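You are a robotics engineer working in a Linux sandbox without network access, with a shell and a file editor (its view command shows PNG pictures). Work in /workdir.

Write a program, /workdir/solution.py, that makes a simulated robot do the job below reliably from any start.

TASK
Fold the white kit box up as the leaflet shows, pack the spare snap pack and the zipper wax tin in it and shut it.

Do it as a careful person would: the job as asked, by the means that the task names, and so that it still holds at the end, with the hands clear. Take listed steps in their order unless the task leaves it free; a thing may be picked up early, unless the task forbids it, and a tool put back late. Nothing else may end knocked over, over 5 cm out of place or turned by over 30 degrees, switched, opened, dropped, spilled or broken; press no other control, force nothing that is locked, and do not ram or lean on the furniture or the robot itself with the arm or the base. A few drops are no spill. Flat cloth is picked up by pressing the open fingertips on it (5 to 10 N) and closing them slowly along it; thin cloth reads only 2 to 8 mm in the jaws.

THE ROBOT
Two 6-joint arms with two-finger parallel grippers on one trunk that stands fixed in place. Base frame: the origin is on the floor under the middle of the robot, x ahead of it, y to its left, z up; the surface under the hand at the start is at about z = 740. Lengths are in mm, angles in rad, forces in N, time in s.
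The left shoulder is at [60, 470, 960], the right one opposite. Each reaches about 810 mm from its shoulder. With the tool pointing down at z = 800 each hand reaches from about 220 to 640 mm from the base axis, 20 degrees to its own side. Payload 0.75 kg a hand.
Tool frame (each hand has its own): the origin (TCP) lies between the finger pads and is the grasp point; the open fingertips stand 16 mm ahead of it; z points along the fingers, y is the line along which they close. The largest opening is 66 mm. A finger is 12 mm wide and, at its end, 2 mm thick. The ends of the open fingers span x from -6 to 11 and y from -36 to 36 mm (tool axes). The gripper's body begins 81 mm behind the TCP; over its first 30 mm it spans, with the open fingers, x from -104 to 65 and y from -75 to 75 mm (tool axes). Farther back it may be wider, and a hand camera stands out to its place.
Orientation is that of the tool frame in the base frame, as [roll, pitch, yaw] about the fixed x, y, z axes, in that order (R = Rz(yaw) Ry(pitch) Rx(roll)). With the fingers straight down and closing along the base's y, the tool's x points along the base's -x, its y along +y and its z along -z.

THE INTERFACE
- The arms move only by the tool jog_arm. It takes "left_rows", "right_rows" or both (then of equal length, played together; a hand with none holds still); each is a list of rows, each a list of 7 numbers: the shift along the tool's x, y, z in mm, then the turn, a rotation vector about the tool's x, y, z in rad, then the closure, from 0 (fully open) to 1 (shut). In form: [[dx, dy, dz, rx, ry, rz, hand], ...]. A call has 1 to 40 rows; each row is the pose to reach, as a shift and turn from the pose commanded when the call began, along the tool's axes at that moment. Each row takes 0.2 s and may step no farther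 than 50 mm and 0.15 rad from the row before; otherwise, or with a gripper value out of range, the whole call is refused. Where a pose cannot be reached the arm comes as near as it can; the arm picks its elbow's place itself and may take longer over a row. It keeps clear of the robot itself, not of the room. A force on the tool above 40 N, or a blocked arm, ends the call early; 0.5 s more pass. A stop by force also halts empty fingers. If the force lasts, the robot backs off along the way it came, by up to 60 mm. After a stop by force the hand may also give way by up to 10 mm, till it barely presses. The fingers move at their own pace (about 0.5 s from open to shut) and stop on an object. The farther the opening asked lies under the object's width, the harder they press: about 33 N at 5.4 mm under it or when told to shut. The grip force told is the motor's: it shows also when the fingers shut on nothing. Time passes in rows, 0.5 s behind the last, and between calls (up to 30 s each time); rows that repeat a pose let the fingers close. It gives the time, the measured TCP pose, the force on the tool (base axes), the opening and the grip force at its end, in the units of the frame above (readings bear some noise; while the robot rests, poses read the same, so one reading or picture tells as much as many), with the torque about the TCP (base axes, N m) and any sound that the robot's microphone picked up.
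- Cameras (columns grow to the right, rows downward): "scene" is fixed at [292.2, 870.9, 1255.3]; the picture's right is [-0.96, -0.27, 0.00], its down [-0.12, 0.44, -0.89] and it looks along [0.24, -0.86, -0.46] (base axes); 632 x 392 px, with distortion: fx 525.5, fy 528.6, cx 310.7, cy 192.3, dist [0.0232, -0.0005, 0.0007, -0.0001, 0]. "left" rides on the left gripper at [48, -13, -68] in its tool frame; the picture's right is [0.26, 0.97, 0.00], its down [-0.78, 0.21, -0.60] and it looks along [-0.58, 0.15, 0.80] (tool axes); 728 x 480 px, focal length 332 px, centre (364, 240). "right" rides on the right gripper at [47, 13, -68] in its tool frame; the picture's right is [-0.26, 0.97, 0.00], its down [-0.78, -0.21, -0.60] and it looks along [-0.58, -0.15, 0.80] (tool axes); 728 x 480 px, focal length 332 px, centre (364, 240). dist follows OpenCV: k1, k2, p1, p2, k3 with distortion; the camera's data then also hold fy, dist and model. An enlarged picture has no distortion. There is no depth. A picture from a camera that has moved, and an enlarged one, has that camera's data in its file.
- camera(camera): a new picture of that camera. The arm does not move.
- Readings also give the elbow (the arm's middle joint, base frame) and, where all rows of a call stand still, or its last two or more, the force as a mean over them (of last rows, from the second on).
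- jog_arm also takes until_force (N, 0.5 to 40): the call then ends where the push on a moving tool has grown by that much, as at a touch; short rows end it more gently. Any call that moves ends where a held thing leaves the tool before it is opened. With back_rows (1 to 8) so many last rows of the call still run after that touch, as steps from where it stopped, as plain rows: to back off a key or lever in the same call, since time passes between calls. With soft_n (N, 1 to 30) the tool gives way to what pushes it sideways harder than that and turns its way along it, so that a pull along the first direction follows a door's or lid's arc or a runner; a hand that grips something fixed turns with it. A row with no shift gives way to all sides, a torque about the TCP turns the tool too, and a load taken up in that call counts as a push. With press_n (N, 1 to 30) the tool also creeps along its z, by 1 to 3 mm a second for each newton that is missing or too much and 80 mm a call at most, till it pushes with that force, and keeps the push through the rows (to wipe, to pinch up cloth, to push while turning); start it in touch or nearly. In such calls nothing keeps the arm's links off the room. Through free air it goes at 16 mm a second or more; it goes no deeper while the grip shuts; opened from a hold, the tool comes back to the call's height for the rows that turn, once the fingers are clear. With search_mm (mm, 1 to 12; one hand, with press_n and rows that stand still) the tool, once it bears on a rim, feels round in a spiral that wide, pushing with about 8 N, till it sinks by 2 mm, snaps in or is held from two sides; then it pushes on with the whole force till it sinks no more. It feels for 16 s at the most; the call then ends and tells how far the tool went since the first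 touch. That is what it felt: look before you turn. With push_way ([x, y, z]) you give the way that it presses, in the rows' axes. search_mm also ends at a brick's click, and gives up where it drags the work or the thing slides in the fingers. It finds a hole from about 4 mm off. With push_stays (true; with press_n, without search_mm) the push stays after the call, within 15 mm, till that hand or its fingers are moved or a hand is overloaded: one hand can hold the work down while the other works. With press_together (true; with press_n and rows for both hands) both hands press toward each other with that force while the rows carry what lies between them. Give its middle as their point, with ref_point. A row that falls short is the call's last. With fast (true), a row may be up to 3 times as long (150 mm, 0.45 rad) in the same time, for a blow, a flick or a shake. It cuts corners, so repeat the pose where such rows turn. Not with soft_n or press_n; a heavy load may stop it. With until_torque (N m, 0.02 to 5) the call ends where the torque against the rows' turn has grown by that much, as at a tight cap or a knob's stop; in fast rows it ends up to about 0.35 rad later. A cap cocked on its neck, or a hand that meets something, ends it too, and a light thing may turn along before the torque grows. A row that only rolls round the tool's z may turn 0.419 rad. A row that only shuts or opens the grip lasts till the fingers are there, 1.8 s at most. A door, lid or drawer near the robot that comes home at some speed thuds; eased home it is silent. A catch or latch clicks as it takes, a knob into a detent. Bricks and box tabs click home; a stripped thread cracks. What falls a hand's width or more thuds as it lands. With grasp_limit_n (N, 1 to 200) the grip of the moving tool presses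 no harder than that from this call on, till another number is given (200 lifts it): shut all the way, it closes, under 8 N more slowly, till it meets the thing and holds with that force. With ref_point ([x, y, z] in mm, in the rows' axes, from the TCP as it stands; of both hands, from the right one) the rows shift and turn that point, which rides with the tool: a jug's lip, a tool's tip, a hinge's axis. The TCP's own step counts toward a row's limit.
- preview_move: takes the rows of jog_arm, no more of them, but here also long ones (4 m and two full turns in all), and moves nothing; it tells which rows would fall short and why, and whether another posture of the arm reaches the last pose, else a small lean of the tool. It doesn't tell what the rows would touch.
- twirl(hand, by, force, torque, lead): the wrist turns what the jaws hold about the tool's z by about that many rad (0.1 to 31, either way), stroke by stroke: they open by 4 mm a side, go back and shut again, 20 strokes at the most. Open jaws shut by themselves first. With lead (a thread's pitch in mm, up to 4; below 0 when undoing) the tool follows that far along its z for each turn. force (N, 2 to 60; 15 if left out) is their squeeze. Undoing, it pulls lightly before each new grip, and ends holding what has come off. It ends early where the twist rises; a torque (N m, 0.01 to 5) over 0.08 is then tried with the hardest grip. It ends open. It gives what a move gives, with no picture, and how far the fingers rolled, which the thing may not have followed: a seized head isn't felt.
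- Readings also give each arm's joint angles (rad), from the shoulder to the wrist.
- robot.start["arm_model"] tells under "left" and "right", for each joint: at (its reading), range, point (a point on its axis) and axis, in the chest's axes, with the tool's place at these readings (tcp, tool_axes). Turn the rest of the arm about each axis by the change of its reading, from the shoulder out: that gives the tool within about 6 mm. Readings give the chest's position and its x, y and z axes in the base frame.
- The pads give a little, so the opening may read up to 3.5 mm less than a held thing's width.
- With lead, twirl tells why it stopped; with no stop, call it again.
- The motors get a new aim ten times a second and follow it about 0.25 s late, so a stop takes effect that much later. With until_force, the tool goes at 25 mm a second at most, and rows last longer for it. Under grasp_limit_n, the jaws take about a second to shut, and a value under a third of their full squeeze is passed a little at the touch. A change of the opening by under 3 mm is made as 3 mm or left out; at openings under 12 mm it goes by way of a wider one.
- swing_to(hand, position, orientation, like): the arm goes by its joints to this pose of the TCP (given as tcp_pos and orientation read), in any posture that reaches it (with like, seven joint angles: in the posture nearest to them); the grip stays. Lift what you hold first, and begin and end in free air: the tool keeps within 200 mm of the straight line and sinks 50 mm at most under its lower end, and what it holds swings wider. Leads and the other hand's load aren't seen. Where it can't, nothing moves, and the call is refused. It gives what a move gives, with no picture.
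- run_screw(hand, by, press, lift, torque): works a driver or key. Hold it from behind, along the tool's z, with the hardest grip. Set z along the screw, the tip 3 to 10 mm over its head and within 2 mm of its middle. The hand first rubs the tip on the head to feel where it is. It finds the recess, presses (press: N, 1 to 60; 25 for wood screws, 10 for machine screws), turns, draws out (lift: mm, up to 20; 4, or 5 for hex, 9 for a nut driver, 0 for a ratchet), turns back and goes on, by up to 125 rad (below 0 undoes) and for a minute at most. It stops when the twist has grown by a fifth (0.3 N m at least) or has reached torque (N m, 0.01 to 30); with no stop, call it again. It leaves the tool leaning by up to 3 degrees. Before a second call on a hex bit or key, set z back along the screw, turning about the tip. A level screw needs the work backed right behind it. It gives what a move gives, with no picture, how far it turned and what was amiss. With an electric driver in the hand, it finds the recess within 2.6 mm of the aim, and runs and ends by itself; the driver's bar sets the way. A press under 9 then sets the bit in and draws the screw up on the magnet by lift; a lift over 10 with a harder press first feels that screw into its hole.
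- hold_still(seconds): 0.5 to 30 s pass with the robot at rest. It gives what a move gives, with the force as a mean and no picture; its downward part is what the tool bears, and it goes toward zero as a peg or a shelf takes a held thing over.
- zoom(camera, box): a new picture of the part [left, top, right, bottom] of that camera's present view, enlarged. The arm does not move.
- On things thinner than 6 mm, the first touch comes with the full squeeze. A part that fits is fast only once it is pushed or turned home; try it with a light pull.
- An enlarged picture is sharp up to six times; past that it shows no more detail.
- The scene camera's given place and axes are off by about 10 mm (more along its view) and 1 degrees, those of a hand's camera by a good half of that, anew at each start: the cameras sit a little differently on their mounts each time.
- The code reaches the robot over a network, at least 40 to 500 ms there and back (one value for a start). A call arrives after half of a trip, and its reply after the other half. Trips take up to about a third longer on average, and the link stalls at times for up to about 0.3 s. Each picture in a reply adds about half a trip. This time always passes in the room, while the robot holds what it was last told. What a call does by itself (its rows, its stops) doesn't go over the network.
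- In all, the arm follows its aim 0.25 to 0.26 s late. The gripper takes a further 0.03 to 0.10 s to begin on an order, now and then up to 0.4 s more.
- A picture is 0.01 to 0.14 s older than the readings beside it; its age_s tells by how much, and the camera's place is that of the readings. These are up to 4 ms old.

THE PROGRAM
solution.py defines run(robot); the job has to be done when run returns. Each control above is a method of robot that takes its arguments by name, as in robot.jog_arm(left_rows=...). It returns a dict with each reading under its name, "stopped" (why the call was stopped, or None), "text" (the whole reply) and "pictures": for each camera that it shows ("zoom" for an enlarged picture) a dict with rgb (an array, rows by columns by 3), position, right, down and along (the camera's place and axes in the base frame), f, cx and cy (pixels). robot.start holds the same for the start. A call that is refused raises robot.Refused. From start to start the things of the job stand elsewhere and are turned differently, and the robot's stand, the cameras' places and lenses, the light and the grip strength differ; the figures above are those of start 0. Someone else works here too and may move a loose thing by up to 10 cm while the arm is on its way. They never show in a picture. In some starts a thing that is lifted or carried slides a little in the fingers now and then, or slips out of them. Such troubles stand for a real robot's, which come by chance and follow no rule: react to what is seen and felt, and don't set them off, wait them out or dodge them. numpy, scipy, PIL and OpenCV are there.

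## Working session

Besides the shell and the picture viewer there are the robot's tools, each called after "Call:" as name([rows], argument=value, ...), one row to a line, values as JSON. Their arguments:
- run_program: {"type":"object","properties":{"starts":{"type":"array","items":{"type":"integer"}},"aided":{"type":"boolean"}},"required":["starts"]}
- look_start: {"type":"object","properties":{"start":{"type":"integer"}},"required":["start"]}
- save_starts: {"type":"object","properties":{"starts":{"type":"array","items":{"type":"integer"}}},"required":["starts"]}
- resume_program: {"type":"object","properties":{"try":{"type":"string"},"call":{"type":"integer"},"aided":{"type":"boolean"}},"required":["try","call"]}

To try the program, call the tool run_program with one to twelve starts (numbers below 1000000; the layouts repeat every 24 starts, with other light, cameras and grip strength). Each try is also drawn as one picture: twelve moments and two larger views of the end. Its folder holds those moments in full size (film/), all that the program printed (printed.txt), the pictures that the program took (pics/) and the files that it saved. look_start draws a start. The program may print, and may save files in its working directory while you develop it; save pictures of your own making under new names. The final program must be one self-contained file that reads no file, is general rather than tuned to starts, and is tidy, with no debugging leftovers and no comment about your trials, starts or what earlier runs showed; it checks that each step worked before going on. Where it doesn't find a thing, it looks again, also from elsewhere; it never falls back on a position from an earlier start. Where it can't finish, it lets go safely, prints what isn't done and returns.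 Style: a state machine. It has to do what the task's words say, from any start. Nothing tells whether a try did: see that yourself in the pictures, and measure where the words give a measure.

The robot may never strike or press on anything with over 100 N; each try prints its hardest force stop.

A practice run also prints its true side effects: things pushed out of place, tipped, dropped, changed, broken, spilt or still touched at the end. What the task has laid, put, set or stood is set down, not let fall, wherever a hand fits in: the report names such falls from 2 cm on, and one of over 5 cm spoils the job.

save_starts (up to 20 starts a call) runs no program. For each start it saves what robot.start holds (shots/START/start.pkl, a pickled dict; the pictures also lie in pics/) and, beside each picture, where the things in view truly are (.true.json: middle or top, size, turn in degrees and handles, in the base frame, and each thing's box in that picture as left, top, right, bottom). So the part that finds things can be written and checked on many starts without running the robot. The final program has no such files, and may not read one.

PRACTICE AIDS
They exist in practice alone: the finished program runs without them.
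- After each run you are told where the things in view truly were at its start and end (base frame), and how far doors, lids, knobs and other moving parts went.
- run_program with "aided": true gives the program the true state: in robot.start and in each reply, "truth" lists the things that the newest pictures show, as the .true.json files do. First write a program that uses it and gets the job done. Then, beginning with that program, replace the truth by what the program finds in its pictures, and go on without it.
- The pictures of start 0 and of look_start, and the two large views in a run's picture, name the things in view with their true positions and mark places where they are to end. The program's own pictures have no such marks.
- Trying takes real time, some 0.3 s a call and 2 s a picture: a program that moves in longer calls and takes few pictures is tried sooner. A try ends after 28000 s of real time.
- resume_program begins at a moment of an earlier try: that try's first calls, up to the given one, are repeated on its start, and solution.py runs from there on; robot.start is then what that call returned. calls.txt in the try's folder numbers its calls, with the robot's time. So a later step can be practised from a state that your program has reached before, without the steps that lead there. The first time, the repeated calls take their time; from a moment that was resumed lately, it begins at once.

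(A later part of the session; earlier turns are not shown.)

```bash
cd /workdir; cat src/rig.py
```

```text
from things import *
# ---8<---
# ---------------------------------------------------------------- moving and looking

HOLD, SLIDE = 13.0, 10.0
# How a lid that has been let go may stand: shut, ajar with its flap inside, or sprung open.
SHUT = {"back": 88, "lid": 93, "flap": 87}
LID_STATES = [SHUT, {"back": 87, "lid": 78, "flap": 95}, {"back": 49, "lid": 46, "flap": 60}, {"back": 45, "lid": 20, "flap": 60}]
# How a front wall that has been rolled may stand: sprung back, or upright.
ROLL_STATES = [{"front": front, "top": 35, "inner": inner} for front in (35, 50) for inner in (55, 75)]
ROLL_STATES.append({"front": 90, "top": 85, "inner": 95})
PARKED = {hand: Step(holding(pointing(-e * 65, 74, 0), TIP * Z, [330, e * 220, 980]), OPEN) for hand, e in zip(HANDS, (1, -1))}


class Rig(Arms):
    """The two arms and the cameras, with what is known of the table and the box."""

    def __init__(self, robot):
        super().__init__(robot)
        self.scene = View(robot.start["pictures"]["scene"], "scene")
        self.calibration = Calibration(self.scene)
        self.box, self.room = Box.at(450, 0, 0), None
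        self.unsure, self.doubted = [], None
        self.items = kit()

    @property
    def obstacles(self):
        return np.vstack([np.empty((0, 3))] + [item.points() for item in self.items if item.T is not None])

    # -- looking

    def picture(self, camera):
        picture = self.take(self.robot.camera(camera=camera))["pictures"][camera]
        view = View(picture, camera, self[camera].q if camera in HANDS else None)
        view.eye = self.calibration.eye(view)
        return view

    def close_up(self, points, margin=25):
        """An enlarged picture of the points from the scene camera."""
        self.scene.eye = self.calibration.eye(self.scene)
        pixels = self.scene.project(points)
        low, high = pixels.min(0) - margin, pixels.max(0) + margin
        frame = np.r_[low, high].clip(0, np.tile(self.scene.size, 2))
        view = View(self.take(self.robot.zoom(camera="scene", box=[int(c) for c in frame]))["pictures"]["zoom"], "scene")
        view.eye = self.calibration.eye(view)
        return view

    def viewpoints(self, hand, count):
        """Poses that show the flat blank to a hand's camera from very different postures of the arm."""
        poses, other = [], Sweep(OTHER[hand], [self[OTHER[hand]].step])
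        for far in (220, 300, 380, 460):
            for u, v, turn, pitch, roll in itertools.product(
                    (-40, 40), (-50, 50, 130), (-60, -30, 0, 30, 60), (55, 70, 85), (0, 60, -60, 110, -110)):
                target = self.box.point(u, v)
                R = pointing(heading_of(target - SHOULDER[hand]) + turn, pitch, roll)
                step = Step(holding(R, apply(MOUNT[hand], far * Z), target), OPEN)
                if (R @ MOUNT[hand][:3, 2])[2] < -0.6 and tip_of(step.T)[2] > TABLE + 95 and self[hand].spare(step.T) > 0.12:
                    if self.roomy(hand, step, 38) and other.leaves(step) > 38:
                        poses.append((joints(hand, step.T), step))
            if far >= 300 and len(poses) > 40:
                break
        chosen = [min(poses, key=lambda p: np.linalg.norm(p[0] - self[hand].q))]
        while len(chosen) < count:
            chosen.append(max(poses, key=lambda p: min(np.linalg.norm((p[0] - c[0]) * [3, 2, 2, 1, 1, 0.5]) for c in chosen)))
        return [step for _, step in min(itertools.permutations(chosen), key=lambda order: np.abs(np.diff(
            [self[hand].q, *(q for q, _ in order), self[hand].q], axis=0)).max(1).sum())]

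    def fit_blank(self, view, box, mm):
        doubt = spread(view.eye[:3, 3] - box.T[:3, 3], 10, 0.04) + np.diag([15, 15, 0.1, 0.001, 0.001, 0.05]) ** 2
        return Fit([view], box, doubt, mm=mm)

    def calibrate(self):
        """Finds the flat blank and the table, and with the blank as a target the errors of the arms and the cameras."""
        self.park(*HANDS)
        calibration, views = self.calibration, [self.picture(camera) for camera in ("scene", *HANDS)]
        guesses = [guess for view in views for guess in search_box(view, self.box, 400, 180)[:2]]
        fit, guess = max(((self.fit_blank(views[0], guess, 30), guess) for guess in guesses), key=lambda pair: pair[0].count)
        if fit.share < 0.5:
            raise Stuck("the flat box is not to be seen")
        calibration.fits = [fit]
        self.box = calibration.solve(guess)
        self.room = Room([self.picture("scene")], self.box)
        first = self.fit_blank(self.close_up(self.box.corners()), self.box, 10)
        calibration.fits = [first]
        for hand in HANDS:
            views = []
            for step in self.viewpoints(hand, 4):
                self.travel(**{hand: step})
                views.append(self.picture(hand))
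                fit = self.fit_blank(views[-1], self.box, 50)
                if fit.share > 0.7 and fit.count > 90:
                    calibration.fits.append(fit)
                    self.box = calibration.solve(self.box)
            calibration.fingers[hand] = fit_fingers(views, self[hand].gap)[:2]
            self.park(hand)
        again = self.close_up(self.box.corners())
        again.eye = first.views[0].eye @ inv(first.views[0].told) @ again.told
        if Fit([again], first.box, np.eye(6) * 1e-8, mm=2).share < max(0.45, 0.7 * first.share):
            raise Stuck("the box was moved while the cameras were being set up")
        self.box = calibration.solve(self.box)
        for hand in HANDS:
            self[hand].offset = calibration.offsets(hand)[0]
        views = [self.picture(camera) for camera in ("scene", *HANDS)] + [copy.copy(fit.views[0]) for fit in calibration.fits[1:]]
        for view in views:
            view.eye = calibration.eye(view)
        self.room = Room(views, self.box)

    def spot(self, item, views):
        """Looks for a thing to pack, first where it was last seen."""
        fits = [item.fit(view, item.T, 6) for view in views if item.T is not None]
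        if max((share for share, _ in fits), default=0) < 0.75:
            fits += [item.locate(view, place) for view in views for place in item.blobs(view, self.room)]
        share, T = max(fits, default=(0, None), key=lambda fit: fit[0])
        item.seen = share > 0.5
        if item.seen:
            item.T = T

    def lookouts(self, target):
        """Poses from which a hand's camera looks down on a point of the table."""
        for hand in sorted(HANDS, key=lambda hand: np.linalg.norm(target - SHOULDER[hand])):
            for turn, pitch in itertools.product((0, 30, -30), (100, 90, 80, 70)):
                R = pointing(heading_of(target - SHOULDER[hand]) + turn, pitch, 0)
                step = self.above(hand, Step(holding(R, apply(MOUNT[hand], [0, -50, 300]), target), OPEN))
                if self.allowed(hand, [step]):
                    yield hand, step

    def look_around(self, last):
        """Views from the hands' cameras: of where something was last seen, and then of the whole table."""
        for target in last + [self.table_point(depth, across) for depth in (120, 270) for across in (-300, 0, 300)]:
            for hand, step in itertools.islice(self.lookouts(target), 1):
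                self.travel(**{hand: step})
                view = self.picture(hand)
                self.park(hand)
                yield view

    def search(self, item):
        for view in self.look_around([] if item.T is None else [item.T[:3, 3]]):
            self.spot(item, [view])
            if item.seen:
                return
        raise Stuck(f"the {item.name} is not to be seen")

    def table_point(self, depth, across):
        """The point of the table that lies so far in from its edge and so far to the robot's left."""
        inward = self.room.inward
        left, ahead = np.array([-inward[1], inward[0]]), (self.room.edge + depth) * inward
        return lift(ahead + left * (across - ahead[1] / left[1]), TABLE)

    def views(self):
        return [self.close_up(np.vstack([self.box.corners(), self.box.point(0, 0, 110)]))] + [self.picture(hand) for hand in HANDS]

    def follow(self):
        """Finds the box near where it should be, and how far the creases are bent that have been worked on."""
        views = self.views()
        others = [self.box.bent(angles) for angles in LID_STATES * ("lid" in self.unsure) + ROLL_STATES * ("inner" in self.unsure)]
        fit = track(views, [self.box] + others, self.unsure)
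        if fit.share > 0.45:
            self.box, self.unsure = fit.box.level(), []
            return views[1:]
        return None

    def look(self):
        """Finds the box, wherever it has got to, and the things to pack."""
        scene = self.picture("scene")
        elsewhere = itertools.chain([scene], self.look_around([self.box.T[:3, 3]]))
        expected = self.box
        while not (views := self.follow()):
            self.box = expected
            if not (view := next(elsewhere, None)):
                self.unsure = [crease for crease, angle in self.box.angles.items() if angle or crease in self.unsure]
                raise Stuck("the box is not to be seen")
            self.box = find_again([view] + [self.picture(hand) for hand in HANDS], expected).box.level()
        self.spot_items([scene] + views)

    def confirm(self):
        """Makes sure that nobody has moved the box while the hands were on their way. A doubt that proved idle is not raised again."""
        if self.doubted and self.box.apart(self.doubted) < 8:
            return
        fit = Fit([self.close_up(self.box.corners())], self.box, ON_TABLE, mm=8)
        if fit.expected > 80 and (fit.share < 0.36 or fit.box.apart(self.box) > 12):
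            self.doubted = self.box
            raise Stuck("the box seems to have been moved")

    def spot_items(self, views):
        for item in self.items:
            self.spot(item, views)

    # -- moving through free air

    def roomy(self, hand, step, margin=8):
        """Whether the hand keeps off the table, the robot's stand, its own shoulder and what stands behind the box."""
        points = apply(step.T, hand_shape(hand, 6 * round(step.gap / 6))[0][:88])
        if points[32:, 2].min() < TABLE + margin or ((points[:, 0] < STAND[0]) & (points[:, 2] < STAND[1])).any():
            return False
        if np.linalg.norm((points - SHOULDER[hand])[:, :2], axis=1).min() < ROUND_SHOULDER:
            return False
        if self.room is None:
            return True
        if points[:, 2].min() < TABLE - 2:
            tips, roots = points[:32].reshape(2, 4, 4, 3).swapaxes(0, 1)[:2]
            fingers = np.linspace(tips, roots, 25)
            if self.room.depth(fingers[fingers[..., 2] < TABLE + 1]).max() > -6:
                return False
        return self.room.depth(points).max() < self.room.back - margin and clearance(hand, step, self.obstacles) > margin

    def allowed(self, hand, steps):
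        return all(self[hand].spare(step.T) > 0 and self.roomy(hand, step) for step in steps)

    def passable(self, hand, way):
        """Whether the hand can come down to the way, go along it without its wrist flipping round, and rise from its end."""
        return (self.allowed(hand, way) and widest_turn(hand, way) < math.pi
                and self.allowed(hand, [self.above(hand, way[0]), self.above(hand, way[-1])]))

    def above(self, hand, step, height=None):
        """The same pose, high enough to pass over the box."""
        height = height or max(self.box.corners()[:, 2].max(), TABLE + 25) + 25
        return step.shifted(Z * max(0, height - hand_points(hand, step)[:, 2].min()))

    def route(self, hand, start, goal, straight, height=None):
        """A way over the box that turns the wrist evenly in its joints; straight keeps the fingertips on a line."""
        a, b = joints(hand, start.T), joints(hand, goal.T)
        steps = []
        for t in np.linspace(0, 1, math.ceil(np.abs(b - a).max() / 0.1) + 2)[1:-1]:
            step = Step(forward(hand, a + (b - a) * t), goal.gap)
            shift = straight * (tip_of(blend(start.T, goal.T, t)) - tip_of(step.T))
            steps.append(self.above(hand, step.shifted(shift), height))
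        return steps + [goal]

    def best_route(self, hand, goal, others):
        """The way to the goal that leaves the most room to the other arm at its given steps, and that room."""
        start, taken = self[hand].step, Sweep(OTHER[hand], others)

        def room(way):
            faults = 20 * (widest_turn(hand, [start] + way) > 0.3) + sum(not self.allowed(hand, [step]) for step in way[:-1])
            return min(25, *map(taken.leaves, way)) - 50 * (faults > 0) - faults
        best = (-np.inf, None)
        for straight in (1, 0.5, 0, None):
            way = (self.route(hand, start, goal, straight) if straight is not None else
                   self.route(hand, start, PARKED[hand], 0) + self.route(hand, PARKED[hand], goal, 0))
            best = max(best, (room(way), way), key=lambda option: option[0])
            if best[0] >= 25:
                break
        return best

    def travel(self, **goals):
        """Takes the hands to the goals, together if they have the room, else one after the other."""
        plans = {}
        for first in goals:
            second = OTHER[first]
            room, way = self.best_route(first, goals[first], [self[second].step])
            if second not in goals:
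                plans[room] = [{first: way}]
                continue
            more, last = self.best_route(second, goals[second], [self[first].step] + way)
            if min(room, more) > 15:
                plans = {room: [{first: way, second: last}]}
                break
            more, last = self.best_route(second, goals[second], [goals[first]])
            plans[min(room, more)] = [{first: way}, {second: last}]
        for ways in plans[max(plans)]:
            count = max(map(len, ways.values()))
            if not self.move(230, True, **{hand: way + way[-1:] * (count - len(way)) for hand, way in ways.items()}):
                raise Blocked("an arm was stopped on its way")

    def rise(self, *hands):
        self.move(120, True, **{hand: [self.above(hand, self[hand].step.shifted(Z))] for hand in hands})

    def park(self, *hands):
        self.rise(*hands)
        self.travel(**{hand: PARKED[hand] for hand in hands})

    def approach(self, **goals):
        """Goes over the box to the goals and down to them."""
        self.rise(*goals)
        self.travel(**{hand: self.above(hand, goal) for hand, goal in goals.items()})
        if not any(self[hand].push.any() for hand in HANDS):
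            self.confirm()
        if not self.place(100, **{hand: [goal] for hand, goal in goals.items()}):
            raise Blocked("a hand met something on its way down")

    # -- pressing on the card

    def press(self, force=HOLD, **steps):
        self.approach(**{hand: step.shifted(10 * Z) for hand, step in steps.items()})
        self.move(30, **{hand: [step, Step(step.T, step.gap, -force * Z)] for hand, step in steps.items()})

    def release(self, *hands):
        self.move(40, **{hand: [self[hand].step.shifted(0 * Z), self[hand].step.shifted(10 * Z)] for hand in hands})

    def holder(self, hand, spots, taken, walls):
        """The best way for a hand to press on one of the spots, given best first, clear of the other hand and of the walls."""
        options = []
        for (k, spot), turn, pitch, roll in itertools.product(
                enumerate(spots), (0, -30, 30, -60, 60), (85, 75, 66, 58, 50, 42, 34), (0, 90, -90, 180)):
            options.append((k * 3 + (85 - pitch) / 4 + abs(turn) / 30, spot, turn, pitch, roll))
        best = (-np.inf, None)
        for _, spot, turn, pitch, roll in sorted(options, key=lambda option: option[0]):
            if self.room.depth(spot) < 15:
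                continue
            step = fingertip(pointing(heading_of(spot - SHOULDER[hand]) + turn, pitch, roll), spot)
            if self.allowed(hand, [step, step.shifted(90 * Z)]):
                rooms = taken.leaves(step), clearance(hand, step, walls)
                if min(rooms) > 6 and (room := min(rooms[0] - 5, rooms[1])) > best[0]:
                    best = (room, step)
                if best[0] > 10.5:
                    break
        if best[1] is None:
            raise Stuck("no room for the holding hand")
        return best[1]

    # -- sliding the box over the table

    def kept_on_table(self, box):
        """The box, shifted so that it keeps off the back of the table and the things on it, and does not tip over its edge."""
        corners, inward = box.corners(), lift(self.room.inward)
        shift = min(0, self.room.back - 3 - self.room.depth(corners).max())
        shift = max(shift, 35 - self.room.depth(box.point(0, 45)),
                    (STAND[0] - 3 - corners[corners[:, 2] > TABLE + 30, 0].min(initial=1e3)) / inward[0])
        box = Box(pose(p=inward * shift) @ box.T, box.angles)
        low = card_points(box)
        low = low[low[:, 2] < TABLE + THICKNESS + 4]
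        for item in self.items:
            if item.T is not None and not item.packed:
                away = np.cross(Z, inward) * np.sign(np.cross(Z, inward) @ (box.T[:3, 3] - item.T[:3, 3]))
                ahead, aside = (low - item.T[:3, 3]) @ away, (low - item.T[:3, 3]) @ inward
                near = np.abs(aside) < 55
                shift = away * (np.sqrt(55 ** 2 - aside[near] ** 2) - ahead[near]).max(initial=0)
                box, low = Box(pose(p=shift) @ box.T, box.angles), low + shift
        return box

    def slide_path(self, goal):
        pivot = pose(p=45 * Y)
        a, b = self.box.T @ pivot, goal.T @ pivot
        count = math.ceil(max(np.linalg.norm(a[:3, 3] - b[:3, 3]) / 25, np.linalg.norm(offset(a, b)[3:]) / 0.15))
        path = [self.box]
        for t in np.linspace(0, 1, count + 1)[1:]:
            T = pose(blend(a, b, t)[:3, :3], blend(a, b, min(1, 1.6 * t))[:3, 3])
            path.append(self.kept_on_table(Box(T @ inv(pivot), self.box.angles)))
        return path

    def sliders(self, path):
        """Ways for both hands to keep a fingertip on the card while it follows the path; None if there are none."""
        probes = [path[k] for k in sorted({round(t) for t in np.linspace(0, len(path) - 1, 4)})]
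        walls = [standing(box) for box in probes]
        spots = self.box.flat_spots()

        def steps(hand, boxes, spot, pitch, roll):
            points = [box.point(*spot, 2 * HALF_CARD) for box in boxes]
            return [fingertip(pointing(heading_of(p - SHOULDER[hand]), pitch, roll), p) for p in points]

        def options(hand):
            for spot in spots:
                if min(self.room.depth(box.point(*spot)) for box in path) < 30:
                    continue
                for roll in (0, 90, -90, 180):
                    for pitch in (82, 72, 62, 52):
                        way = steps(hand, probes, spot, pitch, roll)
                        if self.allowed(hand, way) and all(clearance(hand, *pair) > 6 for pair in zip(way, walls)):
                            yield way, (spot, pitch, roll)
                            break

        def worth(pair):
            (_, (a, pitch_a, _)), (_, (b, pitch_b, _)) = pair
            return min(math.dist(a, b), 320) + min(pitch_a, pitch_b)
        for (left, one), (right, two) in sorted(itertools.product(*map(options, HANDS)), key=worth, reverse=True):
            if math.dist(one[0], two[0]) > (170 if len(path) > 4 else 90) and all(
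                    Sweep("left", [a]).leaves(b) > 18 for a, b in zip(left[::-1], right[::-1])):
                left, right = steps("left", path, *one), steps("right", path, *two)
                if all(Sweep("left", [a]).leaves(b) > 12 and a.T[1, 3] > b.T[1, 3] - 30 for a, b in zip(left, right)):
                    return {"left": left, "right": right}
        return None

    def puller(self, goal):
        """A path on which one fingertip draws the card by its middle to a place behind the goal, and that hand's way."""
        shift = goal.point(0, 45) + 45 * lift(self.room.inward) - self.box.point(0, 45)
        path = self.slide_path(Box(pose(p=shift) @ self.box.T, goal.angles))
        points = [box.point(0, 45, 2 * HALF_CARD) for box in path]
        hand = min(HANDS, key=lambda hand: np.linalg.norm(points[0] - SHOULDER[hand]))
        ways = ([fingertip(pointing(heading_of(point - SHOULDER[hand]), pitch, roll), point) for point in points]
                for pitch in (82, 72, 62) for roll in (0, 90, -90))
        way = max((list(itertools.takewhile(lambda step: self.allowed(hand, [step]), way)) for way in ways), key=len)
        if len(way) < 3:
            raise Stuck("the hands cannot reach the box together")
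        return path[:len(way)], {hand: way}

    def slide(self, goal):
        """One stroke with a fingertip of each hand on the card. The card lags, so the stroke goes a little past the goal."""
        path = self.slide_path(goal)
        path.append(Box(blend(path[-2].T, path[-1].T, 1.3), goal.angles))
        while not (ways := self.sliders(path)) and len(path) > 2:
            path = path[:max(2, len(path) * 2 // 3)]
        if not ways:
            path, ways = self.puller(goal)
        self.press(SLIDE, **{hand: way[0] for hand, way in ways.items()})
        self.move(60, **{hand: [Step(step.T, 0.0, -SLIDE * Z) for step in way[1:]] for hand, way in ways.items()})
        self.release(*ways)
        self.box = path[-1]
        self.park(*ways)
```

```bash
cd /workdir; cat src/craft.py
```

```text
from rig import *
from collections import Counter
# ---8<---
# ---------------------------------------------------------------- folding

WALL = 55.0
LID_END = 244.9
SET = 0.6
FRONT_EARS = [("ear", s, -1) for s in (1, -1)]
ROLLED = {"front": 90, "top": 85, "inner": 95, ("side", 1): 90, ("side", -1): 90} | dict.fromkeys(FRONT_EARS, 90)
SWINGS = (0, 10, -10, 20, -20, 30, -30)
# Where the upper and the lower fingertip go to roll the front wall: how far in from its foot, and how high.
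ROLL = [(-96, 40, -97.2, 38.4), (-75, 68, -76.2, 66.4), (-53, 88, -81, 48), (-25, 101, -59, 52), (-1, 104, -36, 54), (19, 100, -18, 51),
        (35, 88, -13, 46), (45, 73, -11, 40), (48, 57, -9, 27), (46, 42, -6, 15), (39, 28, -4.5, 13), (29, 18, -4.5, 13), (17, 13, -4, 13)]
# The same for a wall that has been rolled before and has sprung back into a hook.
ROLL_AGAIN = [(-52, 76, -92, 21), (-14, 84, -54, 29), (13, 90, -25, 36), (34, 88, -8, 42), (42, 72, -4, 38), (44, 57, -4, 27),
              (42, 42, -4, 16)] + ROLL[-3:]


# For a finger that turns a panel up: the panel's length, where along its crease it may be taken, and where it is pushed.
REACH = {"side": (WALL, (-80, 50), (43, -10)), "front": (116, (-74, 74), (43, 0)), "wing": (47.3, (184, 214), (35, 196)),
         "flap": (45.8, (-61, 61), (34, -30)), "back": (178.2, (-76, 76), (165, 0))}
# Where the box may lie for a step: how deep on the table, how turned against the edge, and how far to the left.
STATIONS = {"side": ((52, 46, 58, 40), (-90, -95, -85), (50, 20, 80)),
            "front": ((56, 50, 64, 44), (-8, -12, -4), (20, 0, 50, -20, 80)),
            "roll": ((60, 75, 50), (-8, -12, -4), (20, 0, 50, -20, 80)),
            "wing": ((180, 186, 174), (90, 95, 85), (0, 30, -30, 60)),
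            "flap": ((122, 116, 104, 92), (20, 16, 12), (-50, -20, -80, 10)),
            "back": ((116, 122, 104, 92, 80), (20, 16, 12, 8), (-50, -20, -80, 10)),
            "lid": ((120, 100, 150), (10, 20, 0, -15), (0, -40, 40, 80))}
# How much farther out and how much lower a finger goes under a panel's edge after it has missed it.
RETRIES = [(0, 0), (-2, 5), (-5, 9), (3, 5)]
ALONG_EDGE = (0, 50, -50, 100, -100, 150, -150, 200, -200, 250, -250)


def holding_spots(name):
    """Where a finger may hold the card down while the panel is turned up, the best places first."""
    if name == "flap":
        return [(u, v) for v in (168, 156) for u in (35, 50, 20)]
    if kind(name) == "wing":
        return [(-name[1] * u, v) for u in (10, 30, 50) for v in (160, 148)]
    if kind(name) == "side":
        return [(-name[1] * u, v) for u in (22, 0) for v in (12, -12, 35)]
    spots = itertools.product((-45, -22, 0, 22, 45), (-35, -12, 12, 35))
    return sorted(spots, key=lambda spot: (name == "front") * abs(spot[1] - 25) + 0.2 * math.hypot(*spot))


def ramp(x, *pairs):
    return float(np.interp(x, *zip(*pairs)))


class Crease:
    """A level crease. Points are given from a place on it: so far out from it, and so high above it."""

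    def __init__(self, box, name, along=0.0):
        parent, point, axis, _ = PANELS[name]
        T = box.frames()[parent]
        self.axis = T[:3, :2] @ axis
        self.out = np.cross(Z, self.axis)
        self.along = T[:3, :2] @ np.abs(axis)
        self.centre = apply(T, lift(point)) + along * self.along

    def at(self, out, height, along=0.0):
        return self.centre + out * self.out + height * Z + along * self.along

    def around(self, radius, angle, behind=2.5, along=0.0):
        """A point behind the panel when that stands at the angle."""
        cosine, sine = math.cos(angle * RAD), math.sin(angle * RAD)
        return self.at(radius * cosine + behind * sine, radius * sine - behind * cosine, along)

    def facing(self, pitch, swing, flip):
        """The tool's axes with the fingers' faces along the crease, pointing down across it and by swing along it."""
        return pointing(heading_of(-self.out), pitch, flip) @ rot(Y * swing * RAD)

    def hand(self):
        """The hand on whose side the panel lies."""
        return "left" if self.out[1] > 0 else "right"


class Folder(Rig):
    """Folds the creases of the box, one hand holding it down while the other works."""

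    def __init__(self, robot):
        super().__init__(robot)
        self.misses = Counter()
        self.blocked = []

    # -- placing the box for a step

    def station(self, depth, turn, across=0.0):
        """The box with its middle so deep on the table, turned against the edge, and so far to the left."""
        middle = self.table_point(depth, across)[:2]
        return self.kept_on_table(Box.at(*middle, heading_of(self.room.inward) + turn, self.box.angles))

    def stations(self, depths, turns, acrosses):
        """All such places, the first of each list first. For a table that stands askew, mirrored and other ones follow."""
        skew = heading_of(self.room.inward)
        others = sorted(range(0, 360, 12), key=lambda turn: abs(wrap((skew + turn - self.box.yaw) * RAD)))
        more_turns = [*turns, *(180 - turn for turn in turns), *others]
        for lists in (depths, turns, acrosses), (depths[:3], more_turns, np.add(ALONG_EDGE, 3 * skew)):
            for picks in sorted(itertools.product(*map(enumerate, lists)), key=lambda picks: sum(k for k, _ in picks)):
                yield self.station(*(value for _, value in picks))

    def walled(self):
        return max(self.box.angles["side", s] for s in (-1, 1)) > 60

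    def leads_to(self, goal):
        """Whether the goal is another place than the box's, within a hand's reach, and nothing to pack lies between the two."""
        if self.box.apart(goal) < 10:
            return False
        path = self.slide_path(goal)
        if np.linalg.norm(np.diff([box.point(0, 45) for box in path], axis=0), axis=1).max() > 120:
            return False
        return not self.walled() or (self.imagine(goal, lambda rig: any(rig.drags(path[:-4:-1]))) and any(self.drags(path[:2])))

    def imagine(self, box, plan):
        """What plan gives with the box lying so, or None if it finds no way."""
        trial = copy.copy(self)
        trial.box = box
        try:
            return plan(trial)
        except Stuck:
            return None

    def untroubled(self, box):
        """Whether the arms have not been blocked again and again with the box lying about there."""
        return sum(box.apart(other) < 20 for other in self.blocked) < 2

    def arrange(self, plan, *places):
        """Gives what plan makes of the box, after moving the box to one of the places if that is needed."""
        futile = []
        for _ in range(12):
            if self.untroubled(self.box) and (found := self.imagine(self.box, plan)):
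                return found
            stations = filter(self.untroubled, self.stations(*places))
            stations = (box for box in stations if all(box.apart(other) > 40 for other in futile))
            goal = next((box for box in stations if self.imagine(box, plan) and self.leads_to(box)), None)
            if goal is None or (len(futile) > 1 and not all(item.put for item in self.items)):
                raise Crowded()
            before = self.box.apart(goal)
            if self.walled():
                self.carry(goal)
            else:
                self.slide(goal)
            self.look()
            if self.box.apart(goal) > max(22 if self.walled() else 40, before - 10):
                futile.append(goal)
        raise Stuck("the box does not get to where the hands need it")

    def drags(self, path):
        """Ways to pinch a standing wall and take the box along the path, each with how good it is."""
        walls = [((s * 86.5, v), (1, 0), [("side", s)])
                 for v in (0, 25, -25) for s in (1, -1) if self.box.angles["side", s] > 60]
        if self.box.angles["inner"] > 80:
            walls = [((u, -63.3), (0, 1), carried_by("front") + FRONT_EARS) for u in (0, 35, -35)] + walls
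        for (k, (spot, normal, names)), hand, tilt, flip in itertools.product(
                enumerate(walls), HANDS, (0, 15, -15, 30, -30), (90, -90)):
            grasp = holding(rot(lift(normal) * tilt * RAD) @ pointing(heading_of(normal), 90, flip), [2.5, 0, TIP], lift(spot, 27))
            way = [Step(box.T @ grasp, 0.0) for box in path]
            way = [Step(way[0].T, 44.0)] + way + [Step(way[-1].T, 30.0)]
            spare = min(self[hand].spare(step.T) for step in way)
            if widest_turn(hand, way) < 0.5 and self.passable(hand, way):
                if clearance(hand, way[0], standing(self.box, names)) > 4:
                    yield min(spare, 0.3) - abs(tilt) / 150 - k / 100, hand, way

    def carry(self, goal):
        """Drags the box by a wall toward the goal, as far as one hand can take it."""
        path = self.slide_path(goal)
        while not (options := list(self.drags(path))):
            if len(path) <= 2:
                raise Stuck("no hand can take the box there")
            path = path[:max(2, len(path) * 3 // 4)]
        _, hand, way = max(options, key=lambda option: option[0])
        self.approach(**{hand: way[0]})
        self.pinch(hand)
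        self.place(90, **{hand: [step.shifted(3 * Z) for step in way[1:-1]] + [way[-2].shifted(Z)]})
        self.box = Box(self[hand].now @ inv(way[0].T) @ self.box.T, self.box.angles).level()
        self.grip(hand, way[-1].gap)
        self.park(hand)

    # -- one hand holds, the other works

    def choose(self, hand, ways, walls, room=4):
        """The first of the ways, each given in parts, that the hand can go without touching the walls."""
        for parts in ways:
            way = sum(parts, [])
            if self.passable(hand, way) and all(clearance(hand, step, walls) > room for step in way):
                return parts
        raise Stuck(f"the {hand} hand finds no room")

    def helper(self, worker, spots, way, bends):
        """How the other hand can hold the box down, out of the way of the worker and of the panels as they move."""
        walls = np.vstack([standing(self.box.bent(angles)) for angles in [{}] + bends])
        taken = Sweep(worker, [self.above(worker, way[0])] + way + [self.above(worker, way[-1])])
        points = [self.box.point(u, v, 2 * HALF_CARD) for u, v in spots]
        return {OTHER[worker]: self.holder(OTHER[worker], points, taken, walls)}

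    def work(self, speed, hand, way):
        """Goes a way in touch with the card. A panel that slips from between the fingers is no reason to stop."""
        for skip in range(5):
            if self.move(speed, **{hand: way}):
                return
            if "left the tool" not in self.reply["text"]:
                break
            nearest = np.argmin([np.linalg.norm(tip_of(step.T) - self[hand].tip) for step in way])
            way = way[nearest + (skip > 0):] or way[-1:]
        raise Blocked("a finger was stopped")

    def pinch(self, hand):
        self.grip(hand, 0)
        if self[hand].gap < 0.9:
            raise Stuck("the fingers shut on nothing")

    def let_go(self, hand):
        """Lifts the working hand and then the holding one, and takes both out of view."""
        self.rise(hand)
        self.release(OTHER[hand])
        self.park(hand)
        self.park(OTHER[hand])

    def scoops(self, crease, length, span, misses):
        """Places along a panel's edge where it overhangs the table, with points that lead a finger under it there."""
        out, down = RETRIES[misses % len(RETRIES)]
        entry = np.array([(38, 16), (12, -6), (1, -6), (-7, -3)]) + np.outer([0, 1, 1, 1], [out, -down])
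        slope = self.room.inward @ crease.along[:2]
        for overhang in (22, 18, 15, 30):
            along = -(self.room.depth(crease.at(length - 6, 0)) + overhang) / math.copysign(max(abs(slope), 0.1), slope)
            if span[0] < along < span[1] and abs(slope) > 0.5:
                yield along, [crease.at(length + out, height, along) for out, height in entry]

    # -- turning a panel up with one finger

    def shovels(self, name, top):
        """Ways for a finger to get behind a panel, to turn it up to an angle, and to let it spring back."""
        crease, now = Crease(self.box, name), self.box.angles[name]
        length, span, (radius, middle) = REACH[kind(name)]
        starts = list(self.scoops(crease, length, span, self.misses[name])) if now < 25 else [(middle, [])]
        angles = np.linspace(8 if now < 25 else now - 20, top, round(top / 7))
        paths = []
        for along, entry in starts:
            arc = [crease.around(ramp(angle, (30, length - 12), (60, radius)), angle,
                                 ramp(angle, (10, 4), (40, 2.5)), ramp(angle, (25, along), (70, middle))) for angle in angles]
            back = [point for point, angle in zip(arc, angles) if angle > min(SET * (top - 10) - 18, 70)][::-1]
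            paths.append((entry or [arc[0] + 25 * crease.out], arc, back + [back[-1] + 25 * crease.out + 10 * Z]))
        for swing, pitch, parts, flip in itertools.product(SWINGS, (46, 54), paths, (90, -90)):
            finger = blade(crease.facing(pitch, swing, flip), np.zeros(3), crease.out)
            yield [[finger.shifted(point) for point in part] for part in parts]

    def plan_lift(self, name, top):
        hand = Crease(self.box, name).hand()
        parts = self.choose(hand, self.shovels(name, top), standing(self.box, carried_by(name) + FRONT_EARS * (name == "front")))
        bends = [{name: angle} for angle in np.linspace(0, top, 8)]
        swept = np.vstack([standing(self.box.bent(angles)) for angles in bends])
        if ((swept[:, 0] < STAND[0] - 12) & (swept[:, 2] > TABLE + 30) & (swept[:, 2] < STAND[1])).any():
            raise Stuck("the card would meet the robot's stand")
        return hand, parts, self.helper(hand, holding_spots(name), sum(parts, []), bends)

    def turn_up(self, name, top, seconds, rest):
        """Bends a panel to an angle and keeps it there for a while, so that the crease sets at about rest."""
        hand, (entry, arc, back), holder = self.arrange(lambda rig: rig.plan_lift(name, top), *STATIONS[kind(name)])
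        self.press(**holder)
        self.unsure = carried_by(name) if kind(name) == "side" else [name]
        self.approach(**{hand: entry[0]})
        self.work(30, hand, entry[1:] + arc[:1])
        self.work(60, hand, arc[1:])
        self.wait(seconds)
        self.probe(hand, arc[-1])
        self.move(80, True, **{hand: back})
        # A side that is bent so far forces its ears back against the front and the back wall.
        self.box = self.box.bent(dict.fromkeys(self.unsure, -18) | {name: rest})
        self.let_go(hand)

    # -- the ears

    def twists(self, ear, bends):
        """Ways to hold an ear by its faces, far enough from its crease for a finger to fit into the fold, and turn it."""
        _, s, w = ear
        for tilt, flip in itertools.product((0, 10, -10, 14, -14), (1, -1)):
            grasp = holding(rot(Z * tilt * RAD) @ axes(-s * X, y=flip * Z), [2.5, 0, TIP], [s * 123.7, w * 101, 0])
            way = [Step(self.box.bent(angles).frames()[ear] @ grasp, 0.0) for angles in bends]
            yield [[Step(way[0].T, 42.0)] + way[1:]]

    def plan_ear(self, s, w):
        side, ear = ("side", s), ("ear", s, w)
        hand = Crease(self.box, side).hand()
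        bends = [{ear: angle, side: ramp(angle, (0, self.box.angles[side]), (40, 85))}
                 for angle in np.linspace(max(self.box.angles[ear], -12), 168, 23)]
        way, = self.choose(hand, self.twists(ear, bends), standing(self.box, [side, ear]))
        return hand, way, self.helper(hand, [(-s * u, v) for u, v in ((60, 150), (100, 195), (60, 220))], way, [])

    def fold_ear(self, s, w):
        turns = [-90 + s * turn for turn in (8, 14, 2)]
        hand, way, holder = self.arrange(lambda rig: rig.plan_ear(s, w), (55, 45), turns, (40, 10, 70))
        self.press(**holder)
        self.unsure = [("ear", s, w), ("side", s)]
        self.approach(**{hand: way[0]})
        self.pinch(hand)
        self.work(90, hand, way[1:])
        self.wait(5)
        self.work(90, hand, way[:12:-1])
        self.grip(hand, 24)
        self.box = self.box.bent({("ear", s, w): 92, ("side", s): 86})
        self.let_go(hand)

    # -- the front wall and its roll

    def curl(self):
        return self.box.angles["top"] + self.box.angles["inner"]

    def rolls(self):
        """Ways for one finger to roll the front wall's upper part in, while the other backs the wall."""
        crease, places = Crease(self.box, "front"), ROLL_AGAIN if self.curl() > 45 else ROLL
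        for swing, flip in itertools.product(SWINGS, (90, -90)):
            yield [[blade(crease.facing(math.atan2(a - c, b - d) / RAD, swing, flip), crease.at(-a, b), -crease.out,
                          max(0, math.hypot(a - c, b - d) - 2)) for a, b, c, d in places]]

    def plan_roll(self):
        hand = Crease(self.box, "front").hand()
        way, = self.choose(hand, self.rolls(), standing(self.box, carried_by("front") + FRONT_EARS))
        bends = [{"front": 90, "top": angle} for angle in (0, 30, 60, 90, 120)]
        return hand, way, self.helper(hand, [(u, v) for v in (35, 45) for u in (10, -10, 30, -30)], way, bends)

    def roll_front(self):
        """Rolls the wall in and pinches it; rocking the hand then lifts the tabs over the floor and works them into it."""
        hand, way, holder = self.arrange(lambda rig: rig.plan_roll(), *STATIONS["roll"])
        crease = Crease(self.box, "front")
        self.press(**holder)
        self.unsure = ["front", "top", "inner"]
        self.approach(**{hand: way[0]})
        self.work(45, hand, way[1:])
        self.pinch(hand)
        held, flat, self.clicks = self[hand].now, 0, 0
        rocking = [Step(turn_about(tip_of(held) + 9 * crease.out, crease.axis * turn * RAD) @ held, 0.0) for turn in (-9, 3)]
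        for _ in range(7):
            self.work(30, hand, rocking)
            self.probe(hand)
            flat += 4 < self[hand].gap < 10
            if self.clicks >= 2 or flat == 3:
                break
        self.grip(hand, 30)
        self.box = self.box.bent(ROLLED)
        self.let_go(hand)

    def presser(self, spots, height):
        """A hand and a pose for it to press on one of the spots of the box from above."""
        for spot, pitch, hand, turn in itertools.product(spots, (90, 80, 70), HANDS, (90, -90, 0, 180)):
            point = self.box.point(*spot, height)
            lean = rot(np.cross(unit(point - SHOULDER[hand]), Z) * (90 - pitch) * RAD)
            step = fingertip(lean @ pointing(self.box.yaw + turn, 90, 0), point)
            if self.allowed(hand, [step, step.shifted(50 * Z)]) and clearance(hand, step.shifted(8 * Z), standing(self.box)) > 4:
                return {hand: step}
        raise Stuck("no hand can press there")

    def lock_tabs(self, across):
        """Presses on the rolled wall, so that its tabs click into the floor."""
        goal = self.presser([(across, -62.5)], WALL + 3)
        self.press(14, **goal)
        self.wait(0.5)
        self.release(*goal)
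        self.park(*goal)
```

```bash
cd /workdir; cat src/pack.py
```

```text
from craft import *
# ---8<---
# ---------------------------------------------------------------- packing and shutting

SQUEEZE = 14.0
FLAP = 45.8
TUCK_SLOPE = 149


class Packer(Folder):
    """Puts the things into the box and shuts it."""

    def __init__(self, robot):
        super().__init__(robot)
        self.held = self.on_lid = None

    # -- packing

    def lies_inside(self, item):
        """Whether the thing lies on the box's floor, clear of where the wings and the flap come down."""
        corners = apply(inv(self.box.T) @ item.T, item.corners)
        return np.abs(corners[:, 0]).max() < 75 and np.abs(corners[:, 1] - 5).max() < 56

    def places_inside(self, item):
        """Where on the box's floor the thing may be put, beside what lies there already."""
        taken = [apply(inv(self.box.T) @ other.T, other.corners)[:, 0] for other in self.items
                 if other is not item and other.packed]
        half, places = item.corners[:, 0].max(), []
        for side in (1, -1):
            inner = max((side * corners).max() for corners in taken) if taken else -np.inf
            if inner + 2 * half + 5 < 72:
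                across = np.clip((inner + 72) / 2, abs(item.across), 70 - half) if taken else abs(item.across)
                places.append(self.box.T @ pose(p=[side * across, 3, 2 * HALF_CARD]))
        return places

    def places_aside(self, item):
        """Free places on the table, as far out along its edge as each hand reaches on its own side."""
        trial, places = self.without(item), []
        taken = np.vstack([card_points(self.box), trial.obstacles])
        spots = sorted(itertools.product(range(50, 320, 10), range(330, 900, 10)), key=lambda spot: 2 * spot[0] - spot[1])
        grasps = [grasp for grasp, turns in item.grasps() if 0 in turns]
        for hand, side in zip(HANDS, (1, -1)):
            points = filter(self.room.bare, (self.table_point(depth, side * across) for depth, across in spots))
            poses = (pose(rot(Z * turn * RAD), point) for point in points for turn in range(0, 180, 15))
            free = (T for T in poses if (np.abs(apply(inv(T), taken)) - item.corners.max(0))[:, :2].max(1).min() > 10)
            reached = (T for T in free if any(trial.allowed(hand, [Step(pose(p=up * Z) @ T @ grasp, OPEN) for up in (0, 80)])
                                              for grasp in grasps))
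            places += itertools.islice(reached, 4)
        return places

    def without(self, item, leeway=0):
        """The same scene, in which the thing is no obstacle and the hand may go so much nearer to the table's back."""
        trial = copy.copy(self)
        trial.items = [other for other in self.items if other is not item]
        trial.room = copy.copy(self.room)
        trial.room.back += leeway
        return trial

    def plan_transfer(self, item, places):
        """A hand, and its poses for taking the thing and for setting it down at one of the places."""
        trial = self.without(item, 10 * item.put)
        walls, options = standing(self.box), []

        def fits(hand, step, room):
            return trial.allowed(hand, [step, step.shifted(80 * Z)]) and clearance(hand, step, walls) > room
        for hand, (grasp, turns) in itertools.product(HANDS, item.grasps()):
            pick = next((step for gap in (OPEN, item.width + 10) if fits(hand, step := Step(item.T @ grasp, gap), 3)), None)
            for turn, place in itertools.product(turns, places) if pick else ():
                put = Step(place @ pose(rot(Z * turn * RAD)) @ grasp, item.width + 9)
                if fits(hand, put, 1):
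                    spare = min(0.3, *(self[hand].spare(step.T) for step in (pick, put)))
                    wrist = abs(joints(hand, pick.T)[5] - joints(hand, put.T)[5])
                    options.append((spare - 2 * (1 + grasp[2, 2]) - 0.03 * wrist, hand, pick, put))
        if not options:
            raise Stuck(f"no hand can take the {item.name} to its place")
        return max(options, key=lambda option: option[0])[1:]

    def can_transfer(self, item, places):
        return bool(self.imagine(self.box, lambda rig: rig.plan_transfer(item, places)))

    def aim_at(self, hand, item):
        """Looks at the thing from the hand above it; tells whether it lies where it was thought to."""
        view = self.picture(hand)
        share, T = item.fit(view, item.T, 10)
        if share < 0.5:
            self.spot_items([view, self.picture("scene")])
            return False
        moved, item.T = offset(T, item.T), T
        return np.linalg.norm(moved[:2]) < 8 and abs(moved[5]) < 0.15

    def transfer(self, item, places):
        """Takes the thing and sets it down at one of the places, carrying it as low as the walls allow."""
        for _ in range(4):
            hand, pick, put = self.plan_transfer(item, places)
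            self.approach(**{hand: pick.shifted(70 * Z)})
            before = item.T
            if self.aim_at(hand, item):
                break
            if not item.seen:
                raise Stuck(f"the {item.name} is no longer there")
        else:
            raise Stuck(f"the {item.name} does not stay in one place")
        pick = Step(item.T @ inv(before) @ pick.T, pick.gap)
        self.place(60, **{hand: [pick.shifted(30 * Z), pick]})
        self.grip(hand, 0, grasp_limit_n=SQUEEZE)
        self.held, item.put = (hand, item, pick), False
        self.probe(hand, pick)
        self.carry_item([Step(pick.shifted(70 * Z).T, 0.0)], 80)
        self.set_down(put, self.confirm)
        item.put = True
        self.park(hand)

    def holds_item(self):
        hand, item, _ = self.held
        return item.width - 7 < self[hand].gap < item.width + 4

    def carry_item(self, way, speed):
        hand, item, _ = self.held
        if not (self.holds_item() and self.place(speed, 2.5, **{hand: way}) and self.holds_item()):
            raise Stuck(f"the {item.name} is not in the fingers")

    def set_down(self, put, check=None):
        """Takes the held thing over the walls to a place, lowers it until it is borne there, and lets it go."""
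        hand, item, pick = self.held
        self.carry_item(self.route(hand, self[hand].step, Step(put.shifted(68 * Z).T, 0.0), 1, TABLE + 72), 150)
        if check:
            check()
        self.carry_item([Step(put.shifted(8 * Z).T, 0.0)], 60)
        self.move(20, **{hand: [Step(put.T, 0.0, -1.5 * Z)]})
        self.probe(hand, put)
        self.grip(hand, put.gap, grasp_limit_n=200)
        self.held, item.T = None, put.T @ inv(pick.T) @ item.T
        self.move(60, True, **{hand: [self[hand].step.shifted(70 * Z)]})

    def plan_fetch(self, item, places):
        """A way for a fingertip to draw a far thing over the table to where a hand can take it to one of the places."""
        top = apply(item.T, THICKNESS * Z) - 8 * lift(self.room.inward)
        trial = self.without(item, max(10, self.room.depth(top) + 28 - self.room.back))
        others = np.vstack([card_points(self.box), trial.obstacles])
        hand = min(HANDS, key=lambda hand: np.linalg.norm(top - SHOULDER[hand]))
        heading, there = heading_of(top - SHOULDER[hand]), copy.copy(item)
        shifts = [rot(Z * (heading + turn) * RAD) @ X * -far for far in range(50, 200, 35) for turn in range(-75, 76, 15)]
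        room = min(48, np.linalg.norm((others - top)[:, :2], axis=1).min() - 3)
        shifts.sort(key=lambda shift: max(500, np.linalg.norm((top + shift - SHOULDER[hand])[:2])) + 0.2 * np.linalg.norm(shift))
        for shift in shifts:
            there.T = pose(p=0.8 * shift) @ item.T
            gaps = np.linalg.norm((others[:, None] - [top + shift * t for t in (0.25, 0.5, 0.75, 1)])[..., :2], axis=-1)
            if gaps.min() < room or self.room.depth(top + shift) < 60 or not self.without(item).can_transfer(there, places):
                continue
            for pitch, swing, roll in itertools.product((75, 65, 58, 52), (0, -15, 15), (0, 90, -90, 150, -150)):
                way = [fingertip(pointing(heading + swing, pitch, roll), top + shift * t) for t in np.linspace(0, 1, 5)]
                way.insert(0, Step(way[0].shifted(60 * Z).T, OPEN))
                if trial.allowed(hand, way) and widest_turn(hand, way) < 0.8:
                    if all(clearance(hand, step, standing(self.box)) > 8 for step in way):
                        return hand, way
        raise Stuck(f"the {item.name} is out of reach")

    def fetch(self, item, places):
        hand, (over, *way) = self.plan_fetch(item, places)
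        self.approach(**{hand: over})
        before = item.T
        if self.aim_at(hand, item):
            way = [step.shifted(item.T[:3, 3] - before[:3, 3]) for step in way]
            self.place(60, **{hand: [way[0].shifted(10 * Z)]})
            self.move(30, **{hand: [way[0], Step(way[0].T, 0.0, -6 * Z)]})
            self.move(50, **{hand: [Step(step.T, 0.0, -6 * Z) for step in way[1:]]})
            self.release(hand)
        self.park(hand)

    # -- shutting

    def slope(self):
        return self.box.angles["back"] + self.box.angles["lid"]

    def closed_to(self, slope, flap=None):
        """The box with its lid turned so far over from flat, the back wall having gone first."""
        back = min(90, slope - ramp(slope, (40, 0), (100, 10)))
        return self.box.bent({"back": back, "lid": slope - back, "flap": flap or self.box.angles["flap"]})

    def closer(self, slope, swing, flip):
        """The shut fingers on the outside of the lid. They begin at its end and slide toward its crease."""
        point = apply(self.closed_to(slope).frames()["lid"], [0, LID_END - ramp(slope, (60, 12), (125, 63)), -HALF_CARD])
        R = Crease(self.box, "back").facing(ramp(slope, (90, 32), (150, 50)), swing, flip)
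        return Step(holding(R, [2.5, 0, TIP], point), 0.0)

    def tucks(self, top):
        """Ways for the free hand: a fence before the front wall, then the upright back of a finger pushes the flap's edge in."""
        crease, back = Crease(self.box, "front"), self.box.T[:3, 1]
        box = self.box if abs(self.slope() - TUCK_SLOPE) < 8 else self.closed_to(TUCK_SLOPE)
        first = np.clip(box.angles["flap"], 50, 70) - 12
        edges = [apply(box.bent({"flap": flap}).frames()["flap"], [0, LID_END + FLAP, -HALF_CARD])
                 for flap in np.linspace(first, top + TUCK_SLOPE - box.angles["back"] - box.angles["lid"], 8)]
        points = [edge - min(below, edge[2] - TABLE - 64) * Z for edge, below in zip(edges, np.linspace(7, 12, 8))]
        for swing, flip, pitch in itertools.product(SWINGS, (90, -90), (45, 55)):
            low, steep = (crease.facing(p, swing, flip) for p in (pitch, 72))
            corner = [2.5, math.copysign(2, steep[:, 1] @ back), TIP]
            fence = Step(holding(low, corner, self.box.point(0, -69, 45)), 0.0)
            arc = [Step(holding(steep, corner, point), 0.0) for point in points]
            yield [fence.shifted(-30 * back), fence], [arc[0].shifted(-25 * back)], arc

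    def plan_tuck(self, hand, turned, top):
        """The free hand's way, clear of the hand on the lid."""
        swept = np.vstack([standing(self.closed_to(slope), ["front", "top", "inner"]) for slope in range(TUCK_SLOPE, 105, -8)])
        taken = Sweep(hand, [self.closer(slope, *turned) for slope in (TUCK_SLOPE, 166)])
        ways = ((fence, start, arc) for fence, start, arc in self.tucks(top)
                if taken.leaves(arc[-1]) > 6 and clearance(OTHER[hand], fence[-1], swept) > 5)
        return self.choose(OTHER[hand], ways, standing(self.box, carried_by("back")), 0)

    def plan_shut(self):
        """The hand for the lid and how it is turned, and the other hand's way to its place as a fence."""
        hand = Crease(self.box, "back").hand()
        for turned in itertools.product(SWINGS, (90, -90)):
            way = [self.closer(slope, *turned) for slope in np.linspace(25, 180, 12)]
            if self.passable(hand, way):
                if tuck := self.imagine(self.box, lambda rig: rig.plan_tuck(hand, turned, 113)):
                    return hand, turned, tuck[0]
        raise Stuck("the hands have no room to shut the box")

    def insist(self, hand, goal, way, forces):
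        """Pushes harder while the fingertip stays behind its goal; gives how far behind it is in the end."""
        for force in forces:
            if (tip_of(goal.T) - self[hand].tip) @ way > 2.5:
                self.probe(hand, goal)
                self.work(20, hand, [Step(goal.T, 0.0, force * way)])
        self.probe(hand, goal)
        return (tip_of(goal.T) - self[hand].tip) @ way

    def turn_lid(self, slope, speed, forces):
        """Takes the finger on the lid to a slope, bearing down with one force after the other; tells whether the lid came along."""
        hand, turned = self.on_lid
        slopes = np.linspace(self.slope(), slope, 2 + round(abs(slope - self.slope()) / 10))[1:]
        way = [Step(self.closer(s, *turned).T, 0.0, -forces[0] * Z) for s in slopes]
        self.unsure = ["back", "lid"]
        self.work(speed, hand, way)
        self.box = self.closed_to(slope)
        return self.insist(hand, way[-1], -Z, forces[1:]) < 5

    def reach_for_lid(self):
        """Sets one hand behind the lid and the other as a fence before the front wall; gives the fence's way back."""
        hand, turned, fence = self.arrange(lambda rig: rig.plan_shut(), *STATIONS["lid"])
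        first = self.closer(self.slope() - 15, *turned)
        self.on_lid = hand, turned
        self.approach(**{hand: first.shifted(30 * self.box.T[:3, 1]), OTHER[hand]: fence[0]})
        self.place(50, **{hand: [first], OTHER[hand]: fence[1:]})
        return {OTHER[hand]: fence[:1]}

    def lower_lid(self):
        """Pushes the back wall upright and the lid over until its flap hangs just above the front wall."""
        away = self.reach_for_lid()
        self.turn_lid(TUCK_SLOPE, 40, (0, 1.5, 3, 5, 7))
        self.move(60, True, **away)

    def poise_lid(self):
        """Looks at the lid and corrects it: too low, the flap meets the wall; too high, the finger slips under the flap."""
        for _ in range(3):
            self.follow()
            self.unsure = ["back", "lid"]
            if abs(self.slope() - TUCK_SLOPE) < 4.5 or self.slope() > 170:
                return
            self.turn_lid(TUCK_SLOPE, 20, (0, 1.5, 3, 5) if self.slope() < TUCK_SLOPE else [0])

    def tuck_flap(self, top):
        """Bends the flap in with the free hand and lowers the lid with it; tells whether the lid went down freely."""
        hand, back = OTHER[self.on_lid[0]], self.box.T[:3, 1]
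        fence, start, arc = self.plan_tuck(*self.on_lid, top)
        if widest_turn(hand, [self[hand].step] + start) > 1.5:
            self.approach(**{hand: start[0]})
        self.place(60, **{hand: start})
        self.work(25, hand, arc)
        self.insist(hand, arc[-1], back, (0.7, 1.4, 2.1))
        free = self.turn_lid(166, 20, (3, 5, 7, 9))
        self.move(50, True, **{hand: [arc[-1].shifted(10 * Z - 45 * back), Step(fence[0].shifted(-30 * back).T, OPEN)]})
        return free

    def flap_inside(self):
        """Whether the front wall looks even. A flap that sticks out ends there in a bright edge, with a shadow under it."""
        view = self.picture(OTHER[self.on_lid[0]])
        across, height = np.meshgrid(np.arange(-56, 57, 4), np.arange(8, 47))
        colours, seen = view.colours(apply(self.box.T, np.stack([across, np.full(across.shape, -68), height], -1)))
        light = np.log(colours.mean(-1)[:, seen.all(0)] + 8)
        return light.size > 0 and np.median(light[4:] - light[:-4], axis=1).max() < 0.8

    def press_lid(self):
        hand, turned = self.on_lid
        self.turn_lid(180, 20, (0, 2, 4, 6))
        self.move(20, **{hand: [Step(self.closer(180, *turned).T, 0.0, self[hand].push - 3 * Z)]})
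        self.probe(hand)
        self.wait(6)
        self.box = self.box.bent(SHUT)
        self.release(hand)
        self.park(OTHER[hand])
        self.park(hand)
```

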